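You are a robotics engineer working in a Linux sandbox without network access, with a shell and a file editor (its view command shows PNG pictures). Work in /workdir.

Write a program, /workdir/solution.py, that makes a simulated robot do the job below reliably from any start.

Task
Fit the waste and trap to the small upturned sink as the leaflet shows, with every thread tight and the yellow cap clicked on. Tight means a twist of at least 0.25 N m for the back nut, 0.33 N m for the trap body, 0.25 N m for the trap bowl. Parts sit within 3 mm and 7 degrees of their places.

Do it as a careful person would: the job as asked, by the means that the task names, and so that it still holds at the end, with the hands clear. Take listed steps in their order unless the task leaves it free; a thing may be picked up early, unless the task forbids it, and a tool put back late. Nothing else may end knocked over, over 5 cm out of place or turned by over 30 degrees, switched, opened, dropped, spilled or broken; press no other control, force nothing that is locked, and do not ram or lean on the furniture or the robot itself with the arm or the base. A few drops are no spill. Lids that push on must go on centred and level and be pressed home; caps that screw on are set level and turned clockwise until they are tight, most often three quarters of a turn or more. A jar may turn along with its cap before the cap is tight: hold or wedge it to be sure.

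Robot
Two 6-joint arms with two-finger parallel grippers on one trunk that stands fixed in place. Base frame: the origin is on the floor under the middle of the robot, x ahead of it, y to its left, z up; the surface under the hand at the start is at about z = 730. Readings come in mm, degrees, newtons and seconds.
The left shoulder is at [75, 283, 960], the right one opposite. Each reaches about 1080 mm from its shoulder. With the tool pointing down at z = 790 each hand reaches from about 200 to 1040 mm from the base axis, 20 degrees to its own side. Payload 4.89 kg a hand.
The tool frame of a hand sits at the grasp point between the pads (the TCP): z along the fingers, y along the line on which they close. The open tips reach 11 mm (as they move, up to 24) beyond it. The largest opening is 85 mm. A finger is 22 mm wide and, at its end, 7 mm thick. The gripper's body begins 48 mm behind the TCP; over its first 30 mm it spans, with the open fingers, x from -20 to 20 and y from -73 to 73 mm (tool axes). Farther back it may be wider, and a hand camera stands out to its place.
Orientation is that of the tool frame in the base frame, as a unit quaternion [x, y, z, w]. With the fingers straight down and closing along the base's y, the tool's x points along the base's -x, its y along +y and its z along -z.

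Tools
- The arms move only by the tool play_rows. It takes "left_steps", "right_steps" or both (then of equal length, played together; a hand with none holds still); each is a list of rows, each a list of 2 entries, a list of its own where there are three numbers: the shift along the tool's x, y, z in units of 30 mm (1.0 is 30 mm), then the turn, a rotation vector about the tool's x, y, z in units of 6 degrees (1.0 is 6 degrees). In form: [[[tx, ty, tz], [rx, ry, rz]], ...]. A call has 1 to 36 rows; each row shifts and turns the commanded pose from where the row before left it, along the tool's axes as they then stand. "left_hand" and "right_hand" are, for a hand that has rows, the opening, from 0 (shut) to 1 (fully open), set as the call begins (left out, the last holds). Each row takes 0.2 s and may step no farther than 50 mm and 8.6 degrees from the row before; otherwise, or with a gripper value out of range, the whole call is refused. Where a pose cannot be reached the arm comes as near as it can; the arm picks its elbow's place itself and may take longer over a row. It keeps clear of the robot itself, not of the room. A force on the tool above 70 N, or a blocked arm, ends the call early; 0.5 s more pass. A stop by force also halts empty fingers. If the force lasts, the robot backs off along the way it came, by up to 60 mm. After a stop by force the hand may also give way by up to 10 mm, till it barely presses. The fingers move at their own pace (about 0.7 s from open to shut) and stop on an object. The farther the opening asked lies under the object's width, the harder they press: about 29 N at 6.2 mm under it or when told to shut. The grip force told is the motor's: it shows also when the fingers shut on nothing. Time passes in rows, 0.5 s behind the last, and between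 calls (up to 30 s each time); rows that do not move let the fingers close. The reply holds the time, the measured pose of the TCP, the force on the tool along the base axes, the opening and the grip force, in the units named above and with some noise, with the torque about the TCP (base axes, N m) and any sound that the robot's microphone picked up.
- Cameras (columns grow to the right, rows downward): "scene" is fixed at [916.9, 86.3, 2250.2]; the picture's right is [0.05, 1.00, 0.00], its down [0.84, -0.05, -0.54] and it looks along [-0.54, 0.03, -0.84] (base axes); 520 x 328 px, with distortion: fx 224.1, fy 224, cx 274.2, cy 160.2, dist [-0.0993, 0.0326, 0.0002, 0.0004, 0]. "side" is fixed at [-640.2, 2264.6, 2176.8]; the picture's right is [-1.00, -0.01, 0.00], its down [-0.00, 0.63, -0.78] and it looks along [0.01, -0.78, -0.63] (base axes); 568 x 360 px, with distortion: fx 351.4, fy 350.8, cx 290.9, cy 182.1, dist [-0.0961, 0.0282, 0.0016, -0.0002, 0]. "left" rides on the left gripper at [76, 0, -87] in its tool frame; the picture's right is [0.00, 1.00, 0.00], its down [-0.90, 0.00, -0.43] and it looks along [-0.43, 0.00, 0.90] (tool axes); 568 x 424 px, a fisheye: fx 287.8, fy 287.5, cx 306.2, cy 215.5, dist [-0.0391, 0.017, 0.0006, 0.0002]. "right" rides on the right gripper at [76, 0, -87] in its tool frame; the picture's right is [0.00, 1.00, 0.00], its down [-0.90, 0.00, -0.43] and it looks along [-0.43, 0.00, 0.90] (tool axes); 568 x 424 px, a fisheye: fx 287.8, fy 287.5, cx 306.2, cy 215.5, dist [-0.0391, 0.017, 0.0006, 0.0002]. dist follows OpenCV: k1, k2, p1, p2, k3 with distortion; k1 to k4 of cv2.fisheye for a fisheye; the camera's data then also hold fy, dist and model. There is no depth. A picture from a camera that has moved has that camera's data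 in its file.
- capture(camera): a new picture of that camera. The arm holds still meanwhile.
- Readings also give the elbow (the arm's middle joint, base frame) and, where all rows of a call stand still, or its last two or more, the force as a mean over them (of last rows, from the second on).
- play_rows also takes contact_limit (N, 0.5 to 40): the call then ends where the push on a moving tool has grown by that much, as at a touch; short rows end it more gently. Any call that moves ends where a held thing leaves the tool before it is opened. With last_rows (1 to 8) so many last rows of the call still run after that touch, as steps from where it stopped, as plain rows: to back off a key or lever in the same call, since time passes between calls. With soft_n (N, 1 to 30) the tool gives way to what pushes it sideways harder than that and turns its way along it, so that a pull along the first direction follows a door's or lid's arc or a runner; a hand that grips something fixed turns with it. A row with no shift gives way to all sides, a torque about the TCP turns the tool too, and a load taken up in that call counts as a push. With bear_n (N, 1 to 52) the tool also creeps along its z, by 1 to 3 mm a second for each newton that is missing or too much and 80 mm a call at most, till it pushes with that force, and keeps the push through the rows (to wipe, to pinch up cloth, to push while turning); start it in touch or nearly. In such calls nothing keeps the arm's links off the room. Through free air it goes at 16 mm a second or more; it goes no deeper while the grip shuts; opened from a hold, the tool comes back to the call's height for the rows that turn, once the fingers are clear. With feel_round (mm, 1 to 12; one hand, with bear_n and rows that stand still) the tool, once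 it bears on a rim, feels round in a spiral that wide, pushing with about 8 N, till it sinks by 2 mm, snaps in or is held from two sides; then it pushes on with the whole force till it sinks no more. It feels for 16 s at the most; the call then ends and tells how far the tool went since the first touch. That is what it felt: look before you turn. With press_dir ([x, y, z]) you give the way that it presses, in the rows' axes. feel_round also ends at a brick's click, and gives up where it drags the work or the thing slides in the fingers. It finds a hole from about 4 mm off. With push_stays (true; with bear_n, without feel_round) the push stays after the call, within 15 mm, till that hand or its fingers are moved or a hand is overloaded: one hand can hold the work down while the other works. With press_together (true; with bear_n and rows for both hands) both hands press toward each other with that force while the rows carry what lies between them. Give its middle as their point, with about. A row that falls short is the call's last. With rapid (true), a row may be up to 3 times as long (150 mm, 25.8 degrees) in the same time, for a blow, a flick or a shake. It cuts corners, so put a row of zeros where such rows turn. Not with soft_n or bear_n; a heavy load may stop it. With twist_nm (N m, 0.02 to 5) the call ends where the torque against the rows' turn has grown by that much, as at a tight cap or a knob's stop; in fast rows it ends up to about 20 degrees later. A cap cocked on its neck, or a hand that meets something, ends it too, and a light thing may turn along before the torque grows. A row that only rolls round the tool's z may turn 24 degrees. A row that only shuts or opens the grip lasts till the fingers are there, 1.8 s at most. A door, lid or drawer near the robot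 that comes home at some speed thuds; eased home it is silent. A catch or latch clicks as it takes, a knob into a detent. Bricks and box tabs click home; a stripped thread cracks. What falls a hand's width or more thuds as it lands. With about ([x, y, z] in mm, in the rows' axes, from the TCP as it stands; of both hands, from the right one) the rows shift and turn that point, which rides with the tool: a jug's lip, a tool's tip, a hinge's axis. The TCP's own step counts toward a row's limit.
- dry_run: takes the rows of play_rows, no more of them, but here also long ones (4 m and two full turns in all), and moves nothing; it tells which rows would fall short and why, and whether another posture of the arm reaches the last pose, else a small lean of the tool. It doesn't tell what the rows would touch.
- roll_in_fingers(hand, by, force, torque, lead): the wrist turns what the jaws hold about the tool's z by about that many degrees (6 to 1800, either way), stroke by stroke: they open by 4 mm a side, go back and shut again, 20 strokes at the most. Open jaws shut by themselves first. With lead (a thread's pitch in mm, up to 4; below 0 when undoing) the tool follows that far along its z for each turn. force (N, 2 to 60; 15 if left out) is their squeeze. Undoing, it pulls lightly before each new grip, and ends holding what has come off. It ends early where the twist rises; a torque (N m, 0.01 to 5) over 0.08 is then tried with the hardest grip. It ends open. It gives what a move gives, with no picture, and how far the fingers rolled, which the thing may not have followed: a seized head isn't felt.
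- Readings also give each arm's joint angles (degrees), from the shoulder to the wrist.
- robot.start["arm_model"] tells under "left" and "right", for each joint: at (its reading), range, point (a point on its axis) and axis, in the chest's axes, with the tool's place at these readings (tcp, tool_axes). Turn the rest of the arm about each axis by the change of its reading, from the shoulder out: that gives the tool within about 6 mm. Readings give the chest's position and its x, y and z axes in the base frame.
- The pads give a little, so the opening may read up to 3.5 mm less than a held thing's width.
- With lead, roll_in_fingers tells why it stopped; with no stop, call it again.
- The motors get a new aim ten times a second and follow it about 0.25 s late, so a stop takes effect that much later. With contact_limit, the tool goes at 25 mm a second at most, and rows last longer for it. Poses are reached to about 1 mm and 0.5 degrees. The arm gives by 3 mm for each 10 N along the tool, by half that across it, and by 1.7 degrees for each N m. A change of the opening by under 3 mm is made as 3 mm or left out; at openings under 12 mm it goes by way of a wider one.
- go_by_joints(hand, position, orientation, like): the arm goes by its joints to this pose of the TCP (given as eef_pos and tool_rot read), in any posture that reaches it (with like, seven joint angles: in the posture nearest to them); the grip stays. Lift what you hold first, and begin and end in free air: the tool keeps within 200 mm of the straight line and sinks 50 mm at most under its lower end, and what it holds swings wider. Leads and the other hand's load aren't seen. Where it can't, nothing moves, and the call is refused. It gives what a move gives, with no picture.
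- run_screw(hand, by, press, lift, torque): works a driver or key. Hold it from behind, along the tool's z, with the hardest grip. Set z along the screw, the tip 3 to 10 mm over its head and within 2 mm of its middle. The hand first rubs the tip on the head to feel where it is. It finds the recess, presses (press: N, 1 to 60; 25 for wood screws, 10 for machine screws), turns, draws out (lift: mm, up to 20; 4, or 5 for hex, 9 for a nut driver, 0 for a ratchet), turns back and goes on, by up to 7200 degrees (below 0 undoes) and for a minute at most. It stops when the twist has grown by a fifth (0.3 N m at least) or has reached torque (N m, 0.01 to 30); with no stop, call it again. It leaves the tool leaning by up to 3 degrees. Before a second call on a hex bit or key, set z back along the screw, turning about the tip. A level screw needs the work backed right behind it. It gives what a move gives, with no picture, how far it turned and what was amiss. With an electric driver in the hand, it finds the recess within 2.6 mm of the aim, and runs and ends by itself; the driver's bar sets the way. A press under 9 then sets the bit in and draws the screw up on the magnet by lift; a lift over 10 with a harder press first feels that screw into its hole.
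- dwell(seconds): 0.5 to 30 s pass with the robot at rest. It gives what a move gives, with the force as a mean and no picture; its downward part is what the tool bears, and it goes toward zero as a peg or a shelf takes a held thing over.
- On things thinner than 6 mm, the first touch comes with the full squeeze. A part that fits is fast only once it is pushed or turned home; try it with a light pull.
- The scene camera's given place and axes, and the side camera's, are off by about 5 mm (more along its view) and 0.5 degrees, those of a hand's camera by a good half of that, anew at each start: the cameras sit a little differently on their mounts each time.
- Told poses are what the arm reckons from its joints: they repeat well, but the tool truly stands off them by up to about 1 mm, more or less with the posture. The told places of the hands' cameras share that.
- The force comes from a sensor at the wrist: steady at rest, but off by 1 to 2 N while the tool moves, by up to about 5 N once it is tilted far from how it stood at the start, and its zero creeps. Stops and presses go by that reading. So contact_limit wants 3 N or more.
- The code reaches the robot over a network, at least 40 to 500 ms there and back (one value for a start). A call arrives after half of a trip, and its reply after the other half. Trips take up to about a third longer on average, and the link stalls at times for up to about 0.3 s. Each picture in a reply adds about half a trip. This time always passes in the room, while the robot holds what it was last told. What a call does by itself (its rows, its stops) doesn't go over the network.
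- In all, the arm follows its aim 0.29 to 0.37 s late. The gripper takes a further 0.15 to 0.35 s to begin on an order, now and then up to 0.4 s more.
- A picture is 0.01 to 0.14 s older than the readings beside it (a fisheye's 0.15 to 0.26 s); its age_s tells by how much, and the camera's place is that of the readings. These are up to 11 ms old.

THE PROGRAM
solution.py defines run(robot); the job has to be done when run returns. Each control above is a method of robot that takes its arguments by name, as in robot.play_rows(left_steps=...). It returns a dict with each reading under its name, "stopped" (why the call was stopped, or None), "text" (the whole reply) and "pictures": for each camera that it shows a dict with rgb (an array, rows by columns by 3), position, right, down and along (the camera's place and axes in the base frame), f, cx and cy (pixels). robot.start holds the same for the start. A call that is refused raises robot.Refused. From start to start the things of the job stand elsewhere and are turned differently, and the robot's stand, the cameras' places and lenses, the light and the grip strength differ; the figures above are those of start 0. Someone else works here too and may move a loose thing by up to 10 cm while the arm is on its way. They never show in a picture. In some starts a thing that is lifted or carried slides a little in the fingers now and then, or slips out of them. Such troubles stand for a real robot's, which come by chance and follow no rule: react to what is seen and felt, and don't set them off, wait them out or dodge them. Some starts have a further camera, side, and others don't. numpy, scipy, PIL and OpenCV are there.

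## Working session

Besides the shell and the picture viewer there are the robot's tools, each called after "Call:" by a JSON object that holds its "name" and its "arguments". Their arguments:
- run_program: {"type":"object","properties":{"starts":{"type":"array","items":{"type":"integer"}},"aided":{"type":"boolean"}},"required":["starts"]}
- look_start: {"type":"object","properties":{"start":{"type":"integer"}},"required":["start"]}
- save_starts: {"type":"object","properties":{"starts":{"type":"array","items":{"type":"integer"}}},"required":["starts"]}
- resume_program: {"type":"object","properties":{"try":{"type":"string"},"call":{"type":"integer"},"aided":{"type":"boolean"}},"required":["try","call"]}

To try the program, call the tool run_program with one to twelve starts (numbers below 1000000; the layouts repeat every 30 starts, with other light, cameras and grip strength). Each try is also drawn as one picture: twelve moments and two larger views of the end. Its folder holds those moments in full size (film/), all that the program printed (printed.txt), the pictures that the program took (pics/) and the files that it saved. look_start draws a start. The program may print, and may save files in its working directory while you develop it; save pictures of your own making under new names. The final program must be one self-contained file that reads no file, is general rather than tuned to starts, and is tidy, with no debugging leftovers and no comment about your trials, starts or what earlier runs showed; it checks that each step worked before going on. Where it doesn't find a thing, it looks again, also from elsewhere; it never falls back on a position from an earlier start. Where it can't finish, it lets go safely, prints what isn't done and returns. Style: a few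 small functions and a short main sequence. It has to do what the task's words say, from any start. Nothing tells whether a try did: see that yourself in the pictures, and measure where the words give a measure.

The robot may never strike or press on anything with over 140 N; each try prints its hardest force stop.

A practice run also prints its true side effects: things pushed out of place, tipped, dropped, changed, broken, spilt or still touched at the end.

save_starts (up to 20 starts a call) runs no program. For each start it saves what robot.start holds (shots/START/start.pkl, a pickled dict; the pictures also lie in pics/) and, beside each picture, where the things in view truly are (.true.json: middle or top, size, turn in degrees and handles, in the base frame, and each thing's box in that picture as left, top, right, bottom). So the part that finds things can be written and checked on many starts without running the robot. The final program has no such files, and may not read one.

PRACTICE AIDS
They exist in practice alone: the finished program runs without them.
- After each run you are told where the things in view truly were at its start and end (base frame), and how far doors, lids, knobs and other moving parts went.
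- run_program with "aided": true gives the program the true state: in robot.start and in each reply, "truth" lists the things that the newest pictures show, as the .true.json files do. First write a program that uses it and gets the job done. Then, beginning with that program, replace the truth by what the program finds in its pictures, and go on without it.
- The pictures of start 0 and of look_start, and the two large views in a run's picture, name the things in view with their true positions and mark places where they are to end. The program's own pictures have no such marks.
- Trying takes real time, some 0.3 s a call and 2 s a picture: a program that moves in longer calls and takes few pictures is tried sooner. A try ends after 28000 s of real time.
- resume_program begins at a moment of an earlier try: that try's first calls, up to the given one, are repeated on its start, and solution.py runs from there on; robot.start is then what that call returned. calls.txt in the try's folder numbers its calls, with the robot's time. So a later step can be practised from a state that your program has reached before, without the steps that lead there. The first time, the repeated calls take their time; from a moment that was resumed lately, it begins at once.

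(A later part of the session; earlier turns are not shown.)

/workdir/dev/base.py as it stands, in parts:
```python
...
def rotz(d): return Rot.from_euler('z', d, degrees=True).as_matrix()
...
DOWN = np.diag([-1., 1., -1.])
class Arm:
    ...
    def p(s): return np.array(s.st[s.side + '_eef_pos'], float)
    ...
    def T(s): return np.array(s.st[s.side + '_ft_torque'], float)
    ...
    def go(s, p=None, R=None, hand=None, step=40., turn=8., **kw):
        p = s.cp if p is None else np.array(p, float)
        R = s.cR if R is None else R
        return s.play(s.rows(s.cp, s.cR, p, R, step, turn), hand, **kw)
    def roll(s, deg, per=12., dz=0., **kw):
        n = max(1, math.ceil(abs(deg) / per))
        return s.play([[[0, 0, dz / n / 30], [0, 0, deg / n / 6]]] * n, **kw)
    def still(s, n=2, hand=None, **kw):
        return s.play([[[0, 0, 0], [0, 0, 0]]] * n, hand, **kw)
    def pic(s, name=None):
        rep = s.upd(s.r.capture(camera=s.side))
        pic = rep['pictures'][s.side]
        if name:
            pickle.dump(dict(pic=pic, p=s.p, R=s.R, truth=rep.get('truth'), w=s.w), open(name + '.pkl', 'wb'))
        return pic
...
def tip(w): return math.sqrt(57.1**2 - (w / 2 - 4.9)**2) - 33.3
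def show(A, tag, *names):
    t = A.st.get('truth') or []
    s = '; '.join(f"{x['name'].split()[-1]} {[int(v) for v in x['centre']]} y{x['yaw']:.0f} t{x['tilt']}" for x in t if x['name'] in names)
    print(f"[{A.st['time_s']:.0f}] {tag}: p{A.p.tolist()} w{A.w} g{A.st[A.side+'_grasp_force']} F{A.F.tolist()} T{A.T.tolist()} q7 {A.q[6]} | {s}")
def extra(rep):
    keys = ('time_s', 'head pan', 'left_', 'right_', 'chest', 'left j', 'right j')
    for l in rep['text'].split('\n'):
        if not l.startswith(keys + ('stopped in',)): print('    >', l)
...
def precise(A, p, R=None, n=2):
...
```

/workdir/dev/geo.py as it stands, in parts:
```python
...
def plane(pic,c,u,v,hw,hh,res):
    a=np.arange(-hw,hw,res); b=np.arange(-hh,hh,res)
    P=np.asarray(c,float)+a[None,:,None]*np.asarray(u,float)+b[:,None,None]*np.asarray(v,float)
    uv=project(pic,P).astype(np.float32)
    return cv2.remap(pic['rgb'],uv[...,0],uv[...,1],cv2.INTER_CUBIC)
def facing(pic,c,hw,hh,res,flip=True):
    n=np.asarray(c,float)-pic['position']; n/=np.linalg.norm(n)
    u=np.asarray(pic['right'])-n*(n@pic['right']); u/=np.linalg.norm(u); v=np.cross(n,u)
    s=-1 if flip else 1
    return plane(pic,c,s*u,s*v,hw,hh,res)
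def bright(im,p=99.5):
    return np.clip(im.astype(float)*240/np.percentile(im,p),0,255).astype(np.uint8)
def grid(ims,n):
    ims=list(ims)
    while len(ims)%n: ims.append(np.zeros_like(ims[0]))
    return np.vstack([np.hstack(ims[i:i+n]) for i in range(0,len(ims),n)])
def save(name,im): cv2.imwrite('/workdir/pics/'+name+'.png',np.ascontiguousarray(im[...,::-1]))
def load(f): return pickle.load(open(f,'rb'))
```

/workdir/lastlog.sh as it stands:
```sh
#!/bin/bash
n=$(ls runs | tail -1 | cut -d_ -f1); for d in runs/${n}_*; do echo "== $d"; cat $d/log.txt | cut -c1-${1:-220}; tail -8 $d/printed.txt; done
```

```bash
cd /workdir; ./lastlog.sh 250 | grep -v stopped
```

```text
== runs/024_start11
[390] -- sq 52: p[472.8, -311.3, 760.2] w51.5 g1.2 F[-1.1, -0.2, 3.3] T[0.03, -0.06, -0.01] q7 -15.6 | seal [472, -311, 742] y-85 t0
[391] lift: p[472.8, -311.6, 761.3] w52.0 g0.7 F[-0.5, -0.1, 0.3] T[0.02, -0.07, -0.01] q7 -15.6 | seal [472, -311, 743] y-85 t0
[392] lift: p[472.7, -311.3, 764.9] w51.2 g0.0 F[-0.3, -0.1, 1.5] T[0.02, -0.04, 0.0] q7 -15.6 | seal [472, -312, 742] y-85 t0
[393] lift: p[472.9, -311.4, 767.0] w51.2 g0.0 F[-0.4, -0.1, -0.3] T[0.02, -0.06, 0.0] q7 -15.6 | seal [472, -312, 742] y-85 t0
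[397] dwell: p[473.0, -311.4, 767.0] w51.2 g0.0 F[-0.4, 0.0, -0.4] T[0.01, -0.06, -0.01] q7 -15.6 | seal [472, -312, 742] y-85 t0
[398] open: p[473.0, -311.4, 767.0] w66.0 g0.1 F[-0.3, -0.3, -0.2] T[0.04, -0.05, 0.0] q7 -15.6 | seal [472, -312, 742] y-85 t0
[406] -- sq 48: p[471.7, -311.3, 761.0] w46.8 g1.4 F[-0.7, -0.1, 1.6] T[0.03, -0.15, -0.01] q7 -15.6 | seal [472, -311, 742] y-84 t0
[407] lift: p[471.5, -311.2, 762.0] w46.8 g1.1 F[-0.6, 0.2, -0.2] T[-0.03, -0.09, 0.0] q7 -15.6 | seal [472, -311, 743] y-84 t0
[408] lift: p[471.5, -311.0, 765.7] w46.3 g0.8 F[-0.9, -0.5, 1.7] T[0.06, -0.03, -0.01] q7 -15.6 | seal [472, -311, 742] y-84 t0
[409] lift: p[471.4, -311.3, 768.1] w46.3 g0.1 F[-0.4, -0.2, -0.4] T[0.03, -0.06, -0.03] q7 -15.6 | seal [472, -311, 742] y-84 t0
[413] dwell: p[471.5, -311.3, 768.1] w46.3 g0.0 F[-0.3, -0.2, -0.2] T[0.04, -0.03, -0.03] q7 -15.6 | seal [472, -311, 742] y-84 t0
[414] open: p[471.5, -311.3, 768.1] w66.3 g0.0 F[-0.4, -0.3, -0.2] T[0.05, -0.05, -0.03] q7 -15.6 | seal [472, -311, 742] y-84 t0
[423] -- sq 42: p[471.9, -311.0, 762.0] w39.5 g2.8 F[-0.7, 0.3, 4.0] T[-0.01, 0.0, -0.03] q7 -15.0 | seal [472, -311, 742] y-82 t0
[424] lift: p[471.9, -310.9, 763.2] w42.9 g0.6 F[-0.3, 0.3, -0.4] T[-0.02, -0.03, -0.01] q7 -15.0 | seal [472, -311, 742] y-81 t0
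[425] lift: p[471.8, -311.2, 766.4] w42.4 g0.2 F[-0.7, -0.3, 1.6] T[0.0, -0.08, 0.01] q7 -15.1 | seal [472, -310, 742] y-81 t0
[426] lift: p[472.0, -311.0, 768.4] w42.4 g0.0 F[-0.4, -0.1, -0.6] T[0.02, -0.08, -0.03] q7 -15.0 | seal [472, -310, 742] y-81 t0
[430] dwell: p[472.0, -311.1, 768.5] w42.4 g0.1 F[-0.3, -0.3, -0.7] T[0.06, -0.06, -0.03] q7 -15.0 | seal [472, -310, 742] y-81 t0
[432] open: p[472.0, -311.1, 768.5] w66.3 g0.0 F[-0.7, -0.5, -0.6] T[0.07, -0.11, -0.04] q7 -15.0 | seal [472, -310, 742] y-81 t0
[440] -- sq 35: p[471.3, -309.5, 762.5] w35.6 g2.7 F[0.1, 0.0, 0.5] T[0.01, -0.05, 0.0] q7 -15.4 | seal [471, -310, 743] y-78 t0
[441] lift: p[471.8, -309.8, 763.7] w35.6 g0.8 F[-0.5, -0.3, -0.5] T[0.04, -0.07, -0.01] q7 -15.4 | seal [471, -310, 742] y-78 t0
[442] lift: p[471.8, -310.0, 767.5] w34.8 g0.1 F[-0.7, 0.0, 1.1] T[0.01, -0.1, -0.03] q7 -15.4 | seal [471, -309, 742] y-78 t0
[443] lift: p[471.9, -310.0, 769.5] w34.8 g0.1 F[-0.4, -0.3, 0.4] T[0.06, -0.07, -0.01] q7 -15.4 | seal [471, -309, 742] y-78 t0
[447] dwell: p[471.9, -310.0, 769.6] w34.8 g0.2 F[-0.2, -0.1, 0.1] T[0.04, -0.03, -0.02] q7 -15.4 | seal [471, -309, 742] y-78 t0
[448] open: p[472.0, -310.0, 769.6] w65.5 g0.1 F[-0.2, -0.4, 0.3] T[0.07, -0.03, -0.01] q7 -15.4 | seal [471, -309, 742] y-78 t0
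[457] touch 85 10.4 9.5: p[380.0, -310.0, 750.4] w85.5 g0.2 F[0.9, -0.5, 5.2] T[-0.03, 0.0, 0.0] q7 -94.5 | 
[463] touch 70 15.6 15.0: p[380.0, -310.1, 755.6] w70.7 g0.9 F[-0.4, -0.5, 3.7] T[0.08, 0.09, -0.01] q7 -94.4 | 
[469] touch 55 19.5 19.0: p[380.3, -309.8, 759.5] w55.6 g0.2 F[-0.5, 0.0, 3.1] T[0.01, -0.03, 0.01] q7 -94.5 | 
[475] touch 40 21.8 21.7: p[380.0, -309.9, 761.8] w40.3 g0.2 F[-1.2, -0.4, 3.4] T[0.02, -0.08, 0.02] q7 -94.4 | 
[481] touch 25 23.3 23.3: p[379.8, -310.4, 763.3] w25.2 g0.1 F[0.4, -0.9, 5.5] T[-0.01, -0.05, 0.0] q7 -94.0 | 
[486] touch 0 23.2 23.6: p[379.9, -309.6, 763.2] w0.0 g25.2 F[-1.9, -1.0, 6.1] T[0.14, -0.09, 0.01] q7 -94.4 | 
```

```bash
cd /workdir; sed -n 272,280p runs/022_start11/calls.txt | tr '\n' ';'; cat > dev/e14.py <<'E'
def run(robot):
    st = dict(robot.start)
    L, R = Arm(robot, 'left', st), Arm(robot, 'right', st)
    S = np.array([421.3, -114.7, 0.])
    N = ('trap seal', 'trap body', 'dip tube')
    Rt = rotz(90-14) @ DOWN
    c = np.array([520, -300, 0.])
    R.go(c + [0, 0, 1000], Rt); precise(R, S + [0, 0, 1000], Rt); R.pic('ts_over'); L.pic('obs1'); show(R, 'over', *N)
    R.go(S + [0, 0, 960.5 + 23.2], step=8); R.pic('ts_over2'); show(R, 'over2', *N)
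    for i, w in enumerate((32, 37, 43, 50, 60)):
        R.still(1, hand=w); show(R, f'w{w}', *N); R.pic(f'o{i}')
    R.go(R.cp + [0, 0, 30]); show(R, 'up', *N); L.pic('obs3'); R.pic('top3')
E
cat dev/base.py dev/e14.py > solution.py
```

```text
272 361.0 s play_rows;273 361.1 s capture;274 362.1 s play_rows;275 362.2 s capture;276 363.4 s play_rows;277 363.6 s capture;278 367.2 s dwell;279 370.9 s dwell;280 374.5 s dwell;
```

Call:
{"name": "resume_program", "arguments": {"try": "022_start11", "call": 278, "aided": true}}

```text
start 11: the program ran to its end; ended at 383 s after 20 calls; force stops 0; side effects: none; picture: runs/025_start11/film.png
truly, at the start (base frame, mm): rubber washer middle [320.0, 70.0, 751.0], turned -90.0 degrees; overflow collar middle [431.0, 70.0, 751.0], turned 0.0 degrees; rubber washer middle [320.0, 155.0, 751.0], turned -90.0 degrees; tail seal middle [567.0, 50.0, 745.0], turned 115.0 degrees; dip tube middle [552.0, -394.0, 775.0], turned 59.0 degrees; trap seal middle [520.0, -300.0, 751.0], turned -90.0 degrees; back nut middle [447.0, 163.0, 747.0], turned 38.0 degrees; trap body middle [320.0, -340.0, 773.0], turned -90.0 degrees; trap bowl middle [428.0, -466.0, 754.0], turned 8.0 degrees; blanking cap middle [393.0, -368.0, 749.0], turned -65.0 degrees; small upturned sink middle [420.0, -115.0, 811.0], turned -90.0 degrees; wooden parts board middle [420.0, -115.0, 742.0], turned -90.0 degrees; waste leaflet middle [714.0, -139.0, 863.0], turned -87.0 degrees
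truly, at the end (base frame, mm): rubber washer middle [421.0, -115.0, 820.0], turned -99.0 degrees; overflow collar middle [419.0, -130.0, 834.0], turned -99.0 degrees; rubber washer middle [421.0, -115.0, 847.0], turned -99.0 degrees; dip tube middle [421.0, -114.0, 925.0], turned 60.0 degrees; trap seal middle [421.0, -114.0, 930.0], turned -84.0 degrees; back nut middle [421.0, -115.0, 857.0], turned 126.0 degrees; trap body middle [422.0, -111.0, 903.0], turned -104.0 degrees; trap bowl middle [428.0, -466.0, 754.0], turned 8.0 degrees; blanking cap middle [393.0, -368.0, 749.0], turned -65.0 degrees; small upturned sink middle [421.0, -115.0, 811.0], turned -99.0 degrees; wooden parts board middle [420.0, -115.0, 742.0], turned -90.0 degrees; waste leaflet middle [714.0, -139.0, 863.0], turned -87.0 degrees
```

```bash
cd /workdir; ./lastlog.sh 250; cat > /tmp/v.py <<'E'
import sys,glob; sys.path.insert(0,'dev')
from geo import *
ims=[]
for n in ['ts_over2','o0','o1','o2','o4','obs3']:
    d=load(f'runs/025_start11/{n}.pkl')
    ims.append(bright(facing(d['pic'],[421,-115,945],55,55,55/150)))
save('a',grid([i[:300,:300] for i in ims],6))
E
python3 /tmp/v.py
```

```text
== runs/025_start11
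[372] over: p[421.3, -114.4, 999.9] w27.6 g11.3 F[-0.1, -0.2, 0.1] T[0.04, -0.04, -0.02] q7 -52.1 | tube [421, -114, 925] y60 t0; seal [421, -114, 979] y-88 t0; body [422, -111, 903] y-104 t0
[374] over2: p[421.1, -115.1, 983.9] w27.6 g11.5 F[-0.2, -0.3, 0.1] T[0.06, -0.04, 0.0] q7 -52.1 | tube [421, -114, 925] y60 t0; seal [421, -115, 963] y-88 t0; body [422, -111, 903] y-104 t0
[375] w32: p[421.0, -115.0, 983.9] w32.0 g0.1 F[-0.1, -0.4, -0.1] T[0.05, -0.03, -0.02] q7 -52.1 | tube [421, -114, 925] y60 t0; seal [420, -114, 934] y-85 t10; body [422, -111, 903] y-104 t0
[376] w37: p[421.0, -115.0, 983.9] w36.9 g0.1 F[-0.2, -0.2, 0.0] T[0.02, -0.05, -0.02] q7 -52.1 | tube [421, -114, 925] y60 t0; seal [421, -114, 930] y-84 t12; body [422, -111, 903] y-104 t0
[378] w43: p[421.0, -115.0, 983.9] w42.9 g0.2 F[-0.3, -0.4, 0.1] T[0.07, -0.06, -0.02] q7 -52.1 | tube [421, -114, 925] y60 t0; seal [421, -114, 930] y-84 t12; body [422, -111, 903] y-104 t0
[380] w50: p[421.0, -115.0, 983.9] w49.9 g0.1 F[-0.1, -0.3, -0.1] T[0.04, -0.02, -0.01] q7 -52.1 | tube [421, -114, 925] y60 t0; seal [421, -114, 930] y-84 t12; body [422, -111, 903] y-104 t0
[381] w60: p[421.0, -115.1, 983.9] w60.1 g0.1 F[-0.2, -0.3, -0.2] T[0.04, -0.03, -0.02] q7 -52.1 | tube [421, -114, 925] y60 t0; seal [421, -114, 930] y-84 t12; body [422, -111, 903] y-104 t0
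[382] up: p[421.1, -114.9, 1013.5] w60.1 g0.1 F[-0.4, -0.4, -0.3] T[0.07, -0.06, 0.0] q7 -52.1 | tube [421, -114, 925] y60 t0; seal [421, -114, 930] y-84 t12; body [422, -111, 903] y-104 t0
```

View /workdir/pics/a.png

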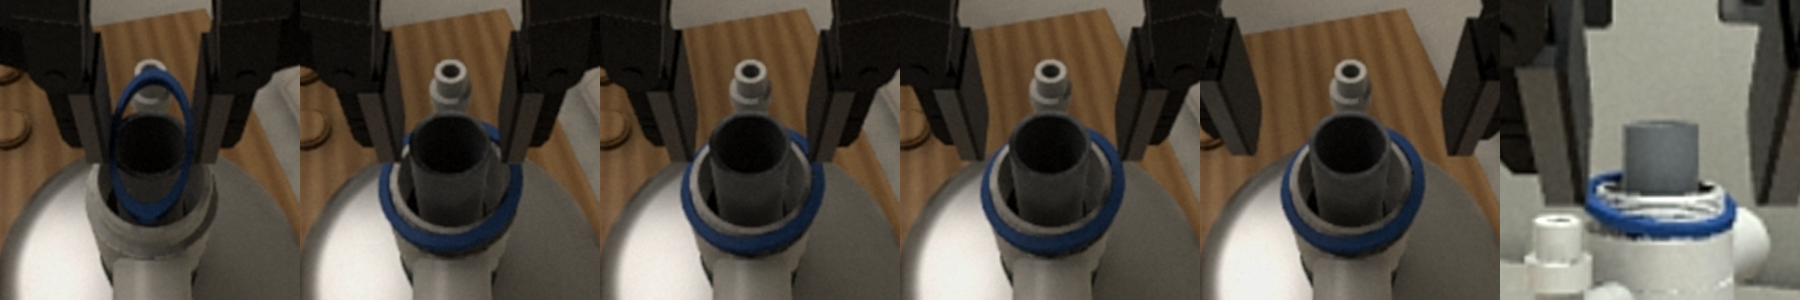

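```bash
cd /workdir; tail -1 runs/025_start11/calls.txt; cat > dev/e15.py <<'E'
def run(robot):
    st = dict(robot.start)
    L, R = Arm(robot, 'left', st), Arm(robot, 'right', st)
    S = np.array([421.2, -114.7, 0.])
    N = ('trap seal',)
    for yaw in (76, 16, 136):
        Rt = rotz(yaw) @ DOWN
        precise(R, S + [0, 0, 965], Rt); R.still(1, hand=49)
        R.go(S + [0, 0, 940], step=4, contact_limit=4); show(R, f'press {yaw}', *N)
        R.still(2, bear_n=5); show(R, f'bear', *N)
    R.go(S + [0, 0, 1030]); L.pic('obs0')
    Rt = rotz(76) @ DOWN
    N = ('trap body', 'trap bowl', 'small upturned sink')
    c = np.array([428, -466, 0.])
    R.go(c + [0, 0, 1000], Rt); precise(R, c + [0, 0, 830], Rt); R.still(1, hand=75); R.pic('bowl0')
    R.go(c + [0, 0, 778 - 22 + tip(56)], step=20); R.still(1, hand=42); show(R, 'bowl', *N)
    R.go(c + [0, 0, 1030]); precise(R, S + [0, 0, 1020], Rt); R.pic('bowl_over'); L.pic('obs4'); show(R, 'over', *N)
    R.go(S + [0, 0, 960], step=4, contact_limit=5); show(R, 'down', *N); L.pic('obs5')
    R.still(2, bear_n=8); show(R, 'bear', *N)
    for k in range(4):
        R.roll(260, per=24, bear_n=8); show(R, 'r', *N)
        if k == 3: break
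        z = R.p[2]
        R.go(R.cp + [0, 0, 1], hand=66); R.roll(-260, per=24); precise(R, S + [0, 0, z]); R.still(1, hand=42)
    z = R.p[2]
    R.go(R.cp + [0, 0, 1], hand=66); R.roll(-200, per=24); precise(R, S + [0, 0, z]); R.still(1, hand=42)
    for k in range(20):
        R.roll(4, per=4, bear_n=15); show(R, 'r', *N)
        if abs(R.T[2]) > 0.36: break
    R.still(2, bear_n=1); R.still(1, hand=70); R.go(R.cp + [0, 0, 60]); show(R, 'up', *N); L.pic('obs6')
    N = ('trap body', 'blanking cap', 'small upturned sink')
    c = np.array([393, -368, 0.])
    R.go(c + [0, 0, 1000], Rt); precise(R, c + [0, 0, 800], Rt); R.still(1, hand=45); R.pic('cap0')
    R.go(c + [0, 0, 746 + tip(22)], step=20); R.still(1, hand=10); show(R, 'cap', *N)
    a = np.radians(76); P = S + 57 * np.array([np.cos(a), np.sin(a), 0])
    Rt = rotz(76-180) @ DOWN
    R.go(c + [0, 0, 1080]);  R.go(c + [0, 0, 1080], rotz(0) @ DOWN); R.go(P + [0, 0, 1080], Rt); precise(R, P + [0, 0, 975], Rt); R.pic('cap_over'); L.pic('obs7'); show(R, 'over', *N)
E
cat dev/base.py dev/e15.py > solution.py
```

```text
298 382.4 s capture
```

Call:
{"name": "resume_program", "arguments": {"try": "025_start11", "call": 298, "aided": true}}

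```text
start 11: the program ran to its end; ended at 524 s after 105 calls; force stops 0; side effects: waste blank is still touched; picture: runs/026_start11/film.png
truly, at the start (base frame, mm): rubber washer middle [320.0, 70.0, 751.0], turned -90.0 degrees; overflow collar middle [431.0, 70.0, 751.0], turned 0.0 degrees; rubber washer middle [320.0, 155.0, 751.0], turned -90.0 degrees; tail seal middle [567.0, 50.0, 745.0], turned 115.0 degrees; dip tube middle [552.0, -394.0, 775.0], turned 59.0 degrees; trap seal middle [520.0, -300.0, 751.0], turned -90.0 degrees; back nut middle [447.0, 163.0, 747.0], turned 38.0 degrees; trap body middle [320.0, -340.0, 773.0], turned -90.0 degrees; trap bowl middle [428.0, -466.0, 754.0], turned 8.0 degrees; blanking cap middle [393.0, -368.0, 749.0], turned -65.0 degrees; small upturned sink middle [420.0, -115.0, 811.0], turned -90.0 degrees; wooden parts board middle [420.0, -115.0, 742.0], turned -90.0 degrees; waste leaflet middle [714.0, -139.0, 863.0], turned -87.0 degrees
truly, at the end (base frame, mm): rubber washer middle [422.0, -114.0, 820.0], turned -99.0 degrees; overflow collar middle [420.0, -129.0, 834.0], turned -99.0 degrees; rubber washer middle [421.0, -114.0, 847.0], turned -99.0 degrees; dip tube middle [421.0, -114.0, 925.0], turned 59.0 degrees; trap seal middle [422.0, -115.0, 924.0], turned -79.0 degrees; back nut middle [422.0, -114.0, 857.0], turned 126.0 degrees; trap body middle [422.0, -111.0, 903.0], turned -104.0 degrees; trap bowl middle [422.0, -114.0, 951.0], turned 2.0 degrees; blanking cap middle [435.0, -59.0, 956.0], turned 114.0 degrees; small upturned sink middle [422.0, -114.0, 811.0], turned -99.0 degrees; wooden parts board middle [420.0, -115.0, 742.0], turned -90.0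 degrees; waste leaflet middle [714.0, -139.0, 863.0], turned -87.0 degrees
```

```bash
cd /workdir; ./lastlog.sh 230; tail -1 runs/026_start11/calls.txt; cat > /tmp/v.py <<'E'
import sys,glob; sys.path.insert(0,'dev')
from geo import *
ims=[]
for n in ['obs0','obs4','obs5','obs6','cap_over','obs7']:
    d=load(f'runs/026_start11/{n}.pkl')
    ims.append(bright(facing(d['pic'],[425,-100,935],75,75,75/200)))
save('a',grid([i[:400,:400] for i in ims],3))
E
python3 /tmp/v.py
```

```text
== runs/026_start11
  stopped: stopped in row 7 (right hand): the force on the tool changed by as much as was asked; the 
[389] press 76: p[421.9, -115.0, 947.2] w48.9 g0.1 F[0.1, 0.1, 1.5] T[0.04, 0.01, 0.0] q7 -52.4 | seal [422, -115, 924] y-83 t0
[390] bear: p[422.0, -115.0, 947.1] w49.1 g0.3 F[-0.1, -0.8, 5.7] T[0.05, 0.11, 0.02] q7 -52.4 | seal [422, -115, 924] y-83 t0
  stopped: stopped in row 7 (right hand): the force on the tool changed by as much as was asked; the 
[397] press 16: p[422.3, -114.5, 947.0] w48.9 g0.0 F[0.4, -0.9, 1.4] T[0.16, -0.01, 0.01] q7 7.8 | seal [422, -115, 924] y-84 t0
[398] bear: p[422.0, -114.3, 946.9] w49.1 g0.2 F[-1.0, -0.8, 5.6] T[0.07, 0.05, -0.02] q7 7.8 | seal [422, -115, 924] y-84 t0
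  stopped: stopped in row 7 (right hand): the force on the tool changed by as much as was asked; the 
[407] press 136: p[421.7, -114.7, 947.0] w48.9 g0.4 F[-0.3, -0.7, 1.4] T[0.1, -0.02, -0.02] q7 -112.4 | seal [422, -115, 924] y-79 t0
[408] bear: p[421.7, -114.7, 946.9] w49.1 g0.5 F[-0.7, -1.0, 5.5] T[0.04, 0.05, -0.01] q7 -112.4 | seal [422, -115, 924] y-79 t0
[420] bowl: p[428.6, -466.4, 775.1] w55.6 g35.3 F[-0.1, -0.5, 1.0] T[0.08, 0.01, 0.0] q7 -104.7 | body [422, -111, 903] y-104 t0; bowl [429, -466, 754] y8 t0; sink [421, -115, 811] y-99 t0
[426] over: p[421.0, -114.7, 1019.6] w55.6 g34.7 F[-0.3, -0.6, -0.7] T[0.08, -0.06, -0.03] q7 -52.0 | body [422, -111, 903] y-104 t0; bowl [421, -114, 999] y8 t0; sink [421, -115, 811] y-99 t0
  stopped: stopped in row 13 (right hand): the force on the tool changed by as much as was asked; the
[430] down: p[421.2, -114.9, 977.5] w55.6 g35.7 F[-0.9, -0.3, 1.2] T[0.02, -0.09, 0.01] q7 -52.1 | body [422, -111, 903] y-104 t0; bowl [421, -114, 957] y8 t0; sink [421, -114, 811] y-99 t0
[431] bear: p[421.2, -115.0, 977.5] w55.6 g34.8 F[-1.8, -1.4, 8.4] T[0.03, 0.0, 0.01] q7 -52.1 | body [422, -111, 903] y-104 t0; bowl [421, -114, 957] y8 t0; sink [421, -114, 811] y-99 t0
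[434] r: p[421.3, -114.7, 976.1] w55.6 g34.6 F[-0.8, -0.5, 5.0] T[-0.03, 0.01, 0.04] q7 175.1 | body [422, -111, 903] y-104 t0; bowl [421, -114, 955] y141 t0; sink [421, -114, 811] y-99 t0
[446] r: p[421.7, -114.5, 974.9] w55.9 g34.3 F[-0.4, 1.4, 9.9] T[0.03, 0.02, 0.03] q7 174.9 | body [422, -111, 903] y-104 t0; bowl [421, -114, 954] y-119 t0; sink [421, -114, 811] y-99 t0
[458] r: p[421.2, -114.9, 973.1] w55.6 g35.2 F[-1.7, -1.5, 7.5] T[0.12, 0.11, 0.03] q7 175.1 | body [422, -111, 903] y-104 t0; bowl [421, -114, 953] y-19 t0; sink [421, -114, 811] y-99 t0
[470] r: p[421.1, -114.8, 971.5] w55.9 g34.7 F[-1.0, -2.2, 7.1] T[0.2, 0.15, 0.04] q7 175.0 | body [422, -111, 903] y-104 t0; bowl [421, -114, 951] y81 t0; sink [421, -114, 811] y-99 t0
[479] r: p[421.6, -114.8, 971.4] w55.9 g34.6 F[-2.5, -2.0, 12.0] T[-0.12, 0.04, -0.03] q7 -21.0 | body [422, -111, 903] y-104 t0; bowl [422, -114, 951] y77 t0; sink [422, -114, 811] y-99 t0
[480] r: p[421.6, -114.8, 971.4] w55.9 g35.2 F[-4.1, -2.3, 14.7] T[0.09, -0.03, 0.04] q7 -16.8 | body [422, -111, 903] y-104 t0; bowl [422, -114, 951] y73 t0; sink [422, -114, 811] y-99 t0
[481] r: p[421.6, -114.8, 971.3] w55.9 g34.6 F[-2.7, -2.4, 14.8] T[0.02, 0.15, 0.02] q7 -12.9 | body [422, -111, 903] y-104 t0; bowl [422, -114, 951] y69 t0; sink [422, -114, 811] y-99 t0
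[482] r: p[421.6, -114.8, 971.3] w55.9 g34.6 F[-3.1, -2.4, 14.8] T[0.03, 0.07, 0.02] q7 -9.0 | body [422, -111, 903] y-104 t0; bowl [422, -114, 951] y65 t0; sink [422, -114, 811] y-99 t0
[483] r: p[421.6, -114.9, 971.3] w55.9 g35.2 F[-2.9, -2.7, 14.5] T[0.08, 0.11, 0.04] q7 -5.1 | body [422, -111, 903] y-104 t0; bowl [422, -114, 951] y61 t0; sink [422, -114, 811] y-99 t0
[484] r: p[421.6, -114.9, 971.2] w55.9 g35.1 F[-3.0, -2.3, 15.0] T[0.05, 0.09, 0.03] q7 -1.2 | body [422, -111, 903] y-104 t0; bowl [422, -114, 951] y57 t0; sink [422, -114, 811] y-99 t0
[485] r: p[421.6, -114.9, 971.2] w55.9 g34.7 F[-3.5, -2.2, 14.9] T[0.04, 0.01, 0.04] q7 3.0 | body [422, -111, 903] y-104 t0; bowl [422, -114, 951] y53 t0; sink [422, -114, 811] y-99 t0
[486] r: p[421.6, -114.9, 971.2] w55.9 g34.5 F[-3.2, -2.4, 15.5] T[0.09, 0.07, 0.03] q7 6.9 | body [422, -111, 903] y-104 t0; bowl [422, -114, 951] y49 t0; sink [422, -114, 811] y-99 t0
[486] r: p[421.6, -114.9, 971.1] w55.9 g34.7 F[-2.8, -2.0, 14.7] T[0.02, 0.08, 0.03] q7 11.2 | body [422, -111, 903] y-104 t0; bowl [422, -114, 951] y45 t0; sink [422, -114, 811] y-99 t0
[487] r: p[421.6, -114.9, 971.1] w55.9 g34.8 F[-3.0, -1.7, 15.1] T[0.03, 0.03, 0.01] q7 15.3 | body [422, -111, 903] y-104 t0; bowl [422, -114, 951] y41 t0; sink [422, -114, 811] y-99 t0
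[488] r: p[421.7, -114.9, 971.0] w55.9 g34.6 F[-3.5, -1.7, 14.7] T[-0.08, -0.11, 0.02] q7 19.1 | body [422, -111, 903] y-104 t0; bowl [422, -114, 951] y37 t0; sink [422, -114, 811] y-99 t0
[489] r: p[421.6, -114.9, 971.0] w55.9 g35.1 F[-3.8, -1.7, 14.9] T[-0.04, -0.04, 0.05] q7 22.9 | body [422, -111, 903] y-104 t0; bowl [422, -114, 951] y33 t0; sink [422, -114, 811] y-99 t0
[490] r: p[421.6, -115.0, 971.0] w55.9 g34.8 F[-3.2, -1.8, 15.0] T[-0.01, 0.06, 0.03] q7 27.3 | body [422, -111, 903] y-104 t0; bowl [422, -114, 951] y29 t0; sink [422, -114, 811] y-99 t0
[491] r: p[421.6, -115.0, 971.0] w55.9 g34.9 F[-2.7, -1.9, 14.6] T[0.01, 0.14, 0.05] q7 31.1 | body [422, -111, 903] y-104 t0; bowl [422, -114, 951] y25 t0; sink [422, -114, 811] y-99 t0
[492] r: p[421.7, -115.0, 970.9] w55.9 g35.1 F[-3.2, -1.6, 14.8] T[-0.01, 0.04, 0.04] q7 35.2 | body [422, -111, 903] y-104 t0; bowl [422, -114, 951] y21 t0; sink [422, -114, 811] y-99 t0
[493] r: p[421.6, -115.0, 970.9] w55.9 g34.3 F[-3.0, -1.4, 15.0] T[-0.04, 0.09, 0.04] q7 38.9 | body [422, -111, 903] y-104 t0; bowl [422, -114, 951] y18 t0; sink [422, -114, 811] y-99 t0
[494] r: p[421.7, -115.0, 970.8] w55.9 g34.9 F[-2.7, -2.0, 14.3] T[0.04, 0.1, 0.06] q7 43.1 | body [422, -111, 903] y-104 t0; bowl [422, -114, 951] y13 t0; sink [422, -114, 811] y-99 t0
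[495] r: p[421.7, -115.0, 970.8] w55.9 g34.7 F[-3.1, -1.0, 14.1] T[-0.08, 0.02, 0.16] q7 47.0 | body [422, -111, 903] y-104 t0; bowl [422, -114, 951] y9 t0; sink [422, -114, 811] y-99 t0
[496] r: p[421.7, -115.0, 970.7] w55.9 g34.9 F[-3.4, -1.4, 14.3] T[-0.1, -0.02, 0.23] q7 50.7 | body [422, -111, 903] y-104 t0; bowl [422, -114, 951] y6 t0; sink [422, -114, 811] y-99 t0
[497] r: p[421.8, -114.9, 970.5] w55.9 g35.0 F[-3.0, -2.0, 14.7] T[-0.02, 0.05, 0.36] q7 54.5 | body [422, -111, 903] y-104 t0; bowl [422, -114, 951] y3 t0; sink [422, -114, 811] y-99 t0
[500] up: p[421.4, -115.1, 1029.8] w69.9 g0.1 F[-0.3, 0.2, 0.0] T[-0.02, -0.04, -0.01] q7 55.3 | body [422, -111, 903] y-104 t0; bowl [422, -114, 951] y2 t0; sink [422, -114, 811] y-99 t0
[512] cap: p[392.6, -368.0, 768.8] w21.6 g34.5 F[0.1, 0.5, 0.6] T[-0.07, 0.0, 0.0] q7 -90.4 | body [422, -111, 903] y-104 t0; cap [393, -368, 749] y-66 t0; sink [422, -114, 811] y-99 t0
[523] over: p[434.5, -59.3, 975.1] w21.6 g34.4 F[-0.1, -0.5, -0.1] T[0.07, -0.02, 0.02] q7 133.2 | body [422, -111, 903] y-104 t0; cap [435, -59, 956] y114 t0; sink [422, -114, 811] y-99 t0
403 523.6 s capture
```

View /workdir/pics/a.png

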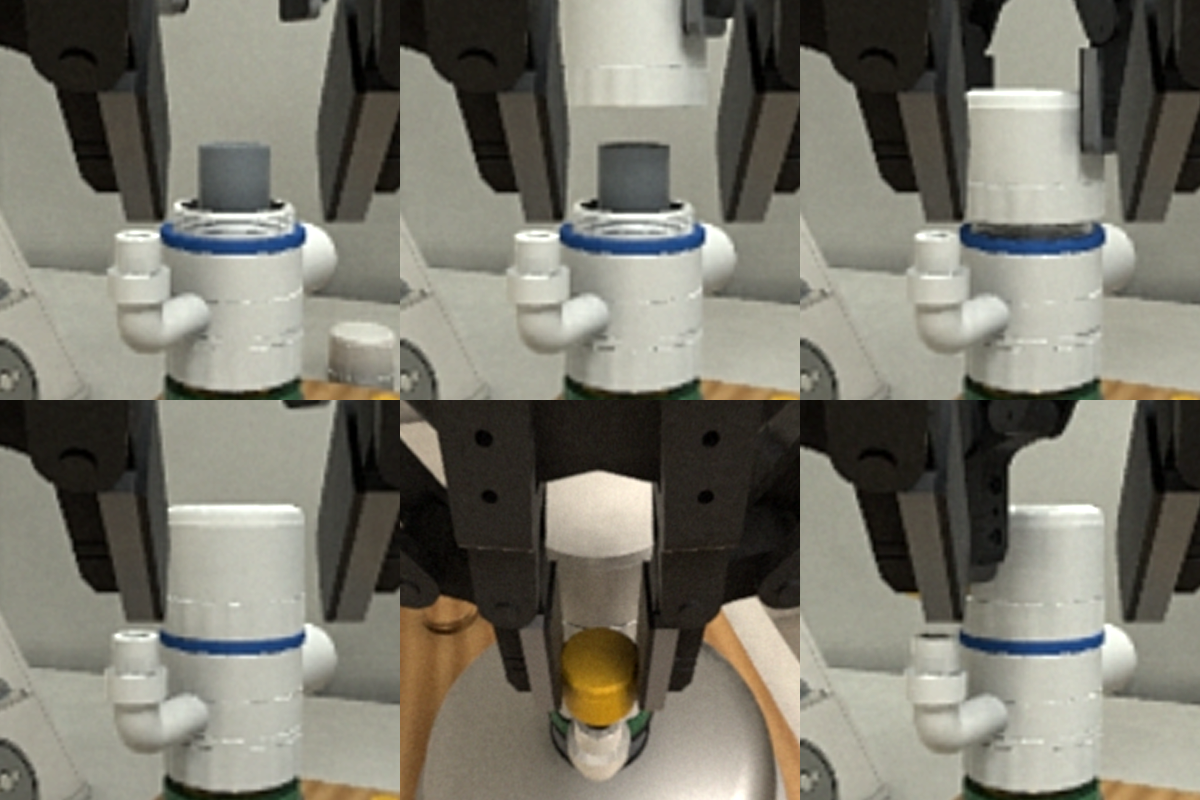

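```bash
cd /workdir; cat > dev/e16.py <<'E'
def run(robot):
    st = dict(robot.start)
    L, R = Arm(robot, 'left', st), Arm(robot, 'right', st)
    N = ('trap body', 'blanking cap', 'small upturned sink')
    P = R.p * [1, 1, 0]
    rep = R.go(P + [0, 0, 940], step=3, contact_limit=3); show(R, 'down', *N); extra(rep); R.pic('c0')
    for b in (4, 8, 12, 16, 22, 28):
        rep = R.still(4, bear_n=b); show(R, f'bear{b}', *N); extra(rep)
    R.still(2, bear_n=1); R.pic('c1')
    for i in range(3):
        R.go(R.cp + [0, 0, 0.7]); show(R, 'pull', *N)
    R.go(R.cp - [0, 0, 2.1]); R.still(4, bear_n=20); R.still(2, bear_n=1)
    R.still(1, hand=40); R.go(R.cp + [0, 0, 70]); show(R, 'up', *N); L.pic('obs'); R.pic('c2')
E
cat dev/base.py dev/e16.py > solution.py
```

```text
(no output)
```

Call:
{"name": "resume_program", "arguments": {"try": "026_start11", "call": 403, "aided": true}}

```text
start 11: the program ran to its end; ended at 546 s after 20 calls; force stops 0; side effects: none; picture: runs/027_start11/film.png
truly, at the start (base frame, mm): rubber washer middle [320.0, 70.0, 751.0], turned -90.0 degrees; overflow collar middle [431.0, 70.0, 751.0], turned 0.0 degrees; rubber washer middle [320.0, 155.0, 751.0], turned -90.0 degrees; tail seal middle [567.0, 50.0, 745.0], turned 115.0 degrees; dip tube middle [552.0, -394.0, 775.0], turned 59.0 degrees; trap seal middle [520.0, -300.0, 751.0], turned -90.0 degrees; back nut middle [447.0, 163.0, 747.0], turned 38.0 degrees; trap body middle [320.0, -340.0, 773.0], turned -90.0 degrees; trap bowl middle [428.0, -466.0, 754.0], turned 8.0 degrees; blanking cap middle [393.0, -368.0, 749.0], turned -65.0 degrees; small upturned sink middle [420.0, -115.0, 811.0], turned -90.0 degrees; wooden parts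 board middle [420.0, -115.0, 742.0], turned -90.0 degrees; waste leaflet middle [714.0, -139.0, 863.0], turned -87.0 degrees
truly, at the end (base frame, mm): rubber washer middle [422.0, -114.0, 820.0], turned -99.0 degrees; overflow collar middle [420.0, -130.0, 834.0], turned -99.0 degrees; rubber washer middle [421.0, -114.0, 847.0], turned -99.0 degrees; dip tube middle [421.0, -114.0, 925.0], turned 59.0 degrees; trap seal middle [422.0, -115.0, 924.0], turned -79.0 degrees; back nut middle [422.0, -114.0, 857.0], turned 126.0 degrees; trap body middle [422.0, -111.0, 903.0], turned -104.0 degrees; trap bowl middle [422.0, -114.0, 951.0], turned 2.0 degrees; blanking cap middle [436.0, -58.0, 930.0], turned 107.0 degrees; small upturned sink middle [422.0, -114.0, 811.0], turned -99.0 degrees; wooden parts board middle [420.0, -115.0, 742.0], turned -90.0 degrees; waste leaflet middle [714.0, -139.0, 863.0], turned -87.0 degrees
```

```bash
cd /workdir; ./lastlog.sh 230
```

```text
== runs/027_start11
  stopped: stopped in row 11 (right hand): the force on the tool changed by as much as was asked; the
[526] down: p[434.8, -58.8, 950.5] w21.6 g35.0 F[-0.2, 0.3, 1.2] T[0.01, -0.09, -0.03] q7 133.3 | body [422, -111, 903] y-104 t0; cap [435, -58, 931] y114 t0; sink [422, -114, 811] y-99 t0
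[528] bear4: p[434.9, -58.7, 950.4] w21.6 g34.9 F[-0.7, -0.3, 4.8] T[0.02, -0.05, -0.02] q7 133.3 | body [422, -111, 903] y-104 t0; cap [435, -58, 931] y114 t0; sink [422, -114, 811] y-99 t0
[530] bear8: p[435.1, -58.5, 950.3] w21.6 g34.6 F[-1.4, -0.4, 7.3] T[-0.01, -0.12, -0.02] q7 133.3 | body [422, -111, 903] y-104 t0; cap [436, -58, 931] y114 t0; sink [422, -114, 811] y-99 t0
[531] bear12: p[435.5, -58.7, 949.3] w21.6 g34.8 F[-2.2, -1.2, 12.4] T[-0.07, 0.02, 0.02] q7 133.2 | body [422, -111, 903] y-104 t0; cap [436, -58, 930] y114 t0; sink [422, -114, 811] y-99 t0
    > heard: snap
[533] bear16: p[435.5, -58.7, 949.3] w21.6 g34.7 F[-3.3, -1.6, 15.6] T[-0.14, -0.02, 0.02] q7 133.2 | body [422, -111, 903] y-104 t0; cap [436, -58, 930] y113 t0; sink [422, -114, 811] y-99 t0
[534] bear22: p[435.5, -58.5, 948.5] w21.6 g34.5 F[-4.7, -2.4, 20.7] T[-0.08, -0.06, 0.01] q7 133.2 | body [422, -111, 903] y-104 t0; cap [436, -58, 930] y111 t0; sink [422, -114, 811] y-99 t0
[536] bear28: p[435.7, -58.3, 944.8] w21.3 g34.5 F[-4.3, -1.1, 23.6] T[0.05, -0.03, 0.03] q7 133.0 | body [423, -111, 903] y-104 t0; cap [436, -58, 930] y108 t0; sink [422, -114, 811] y-99 t0
[538] pull: p[435.8, -58.4, 944.8] w21.3 g34.4 F[0.8, 2.6, 0.1] T[0.13, -0.11, 0.0] q7 132.9 | body [423, -111, 903] y-104 t0; cap [436, -58, 930] y107 t0; sink [422, -114, 811] y-99 t0
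[539] pull: p[435.7, -58.5, 944.8] w21.6 g35.4 F[0.4, 2.5, -1.6] T[0.16, -0.15, -0.01] q7 132.9 | body [422, -111, 903] y-104 t0; cap [436, -58, 930] y107 t0; sink [422, -114, 811] y-99 t0
[540] pull: p[435.7, -58.5, 944.8] w21.6 g35.1 F[0.4, 2.7, -2.2] T[0.16, -0.18, 0.0] q7 132.9 | body [422, -111, 903] y-104 t0; cap [436, -58, 930] y107 t0; sink [422, -114, 811] y-99 t0
[546] up: p[435.3, -59.0, 1014.3] w40.3 g0.1 F[-0.2, -0.5, -0.1] T[0.1, -0.03, 0.0] q7 133.0 | body [422, -111, 903] y-104 t0; cap [436, -58, 930] y107 t0; sink [422, -114, 811] y-99 t0
```

```bash
cd /workdir; cat > /tmp/v.py <<'E'
import sys,glob,json,pickle; sys.path.insert(0,'dev')
from geo import *
ims=[]
for n in range(30):
    s=pickle.load(open(f'shots/{n}/start.pkl','rb'))
    pic=s['pictures']['right']
    f=glob.glob(f'shots/{n}/pics/*scene*.true.json')[0]
    t=json.load(open(f)); t=t['things'] if isinstance(t,dict) else t
    c=[x for x in t if 'sink' in x['name']][0]['centre']
    im=plane(pic,[c[0],c[1]-270,760],[0,-1,0],[-1,0,0],150,225,1.25)
    im=bright(im,99); cv2.putText(im,str(n),(4,16),0,0.6,(255,0,0),2); ims.append(im)
save('a',grid(ims[:16],8)); save('b',grid(ims[16:],8))
E
python3 /tmp/v.py
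```

```text
(no output)
```

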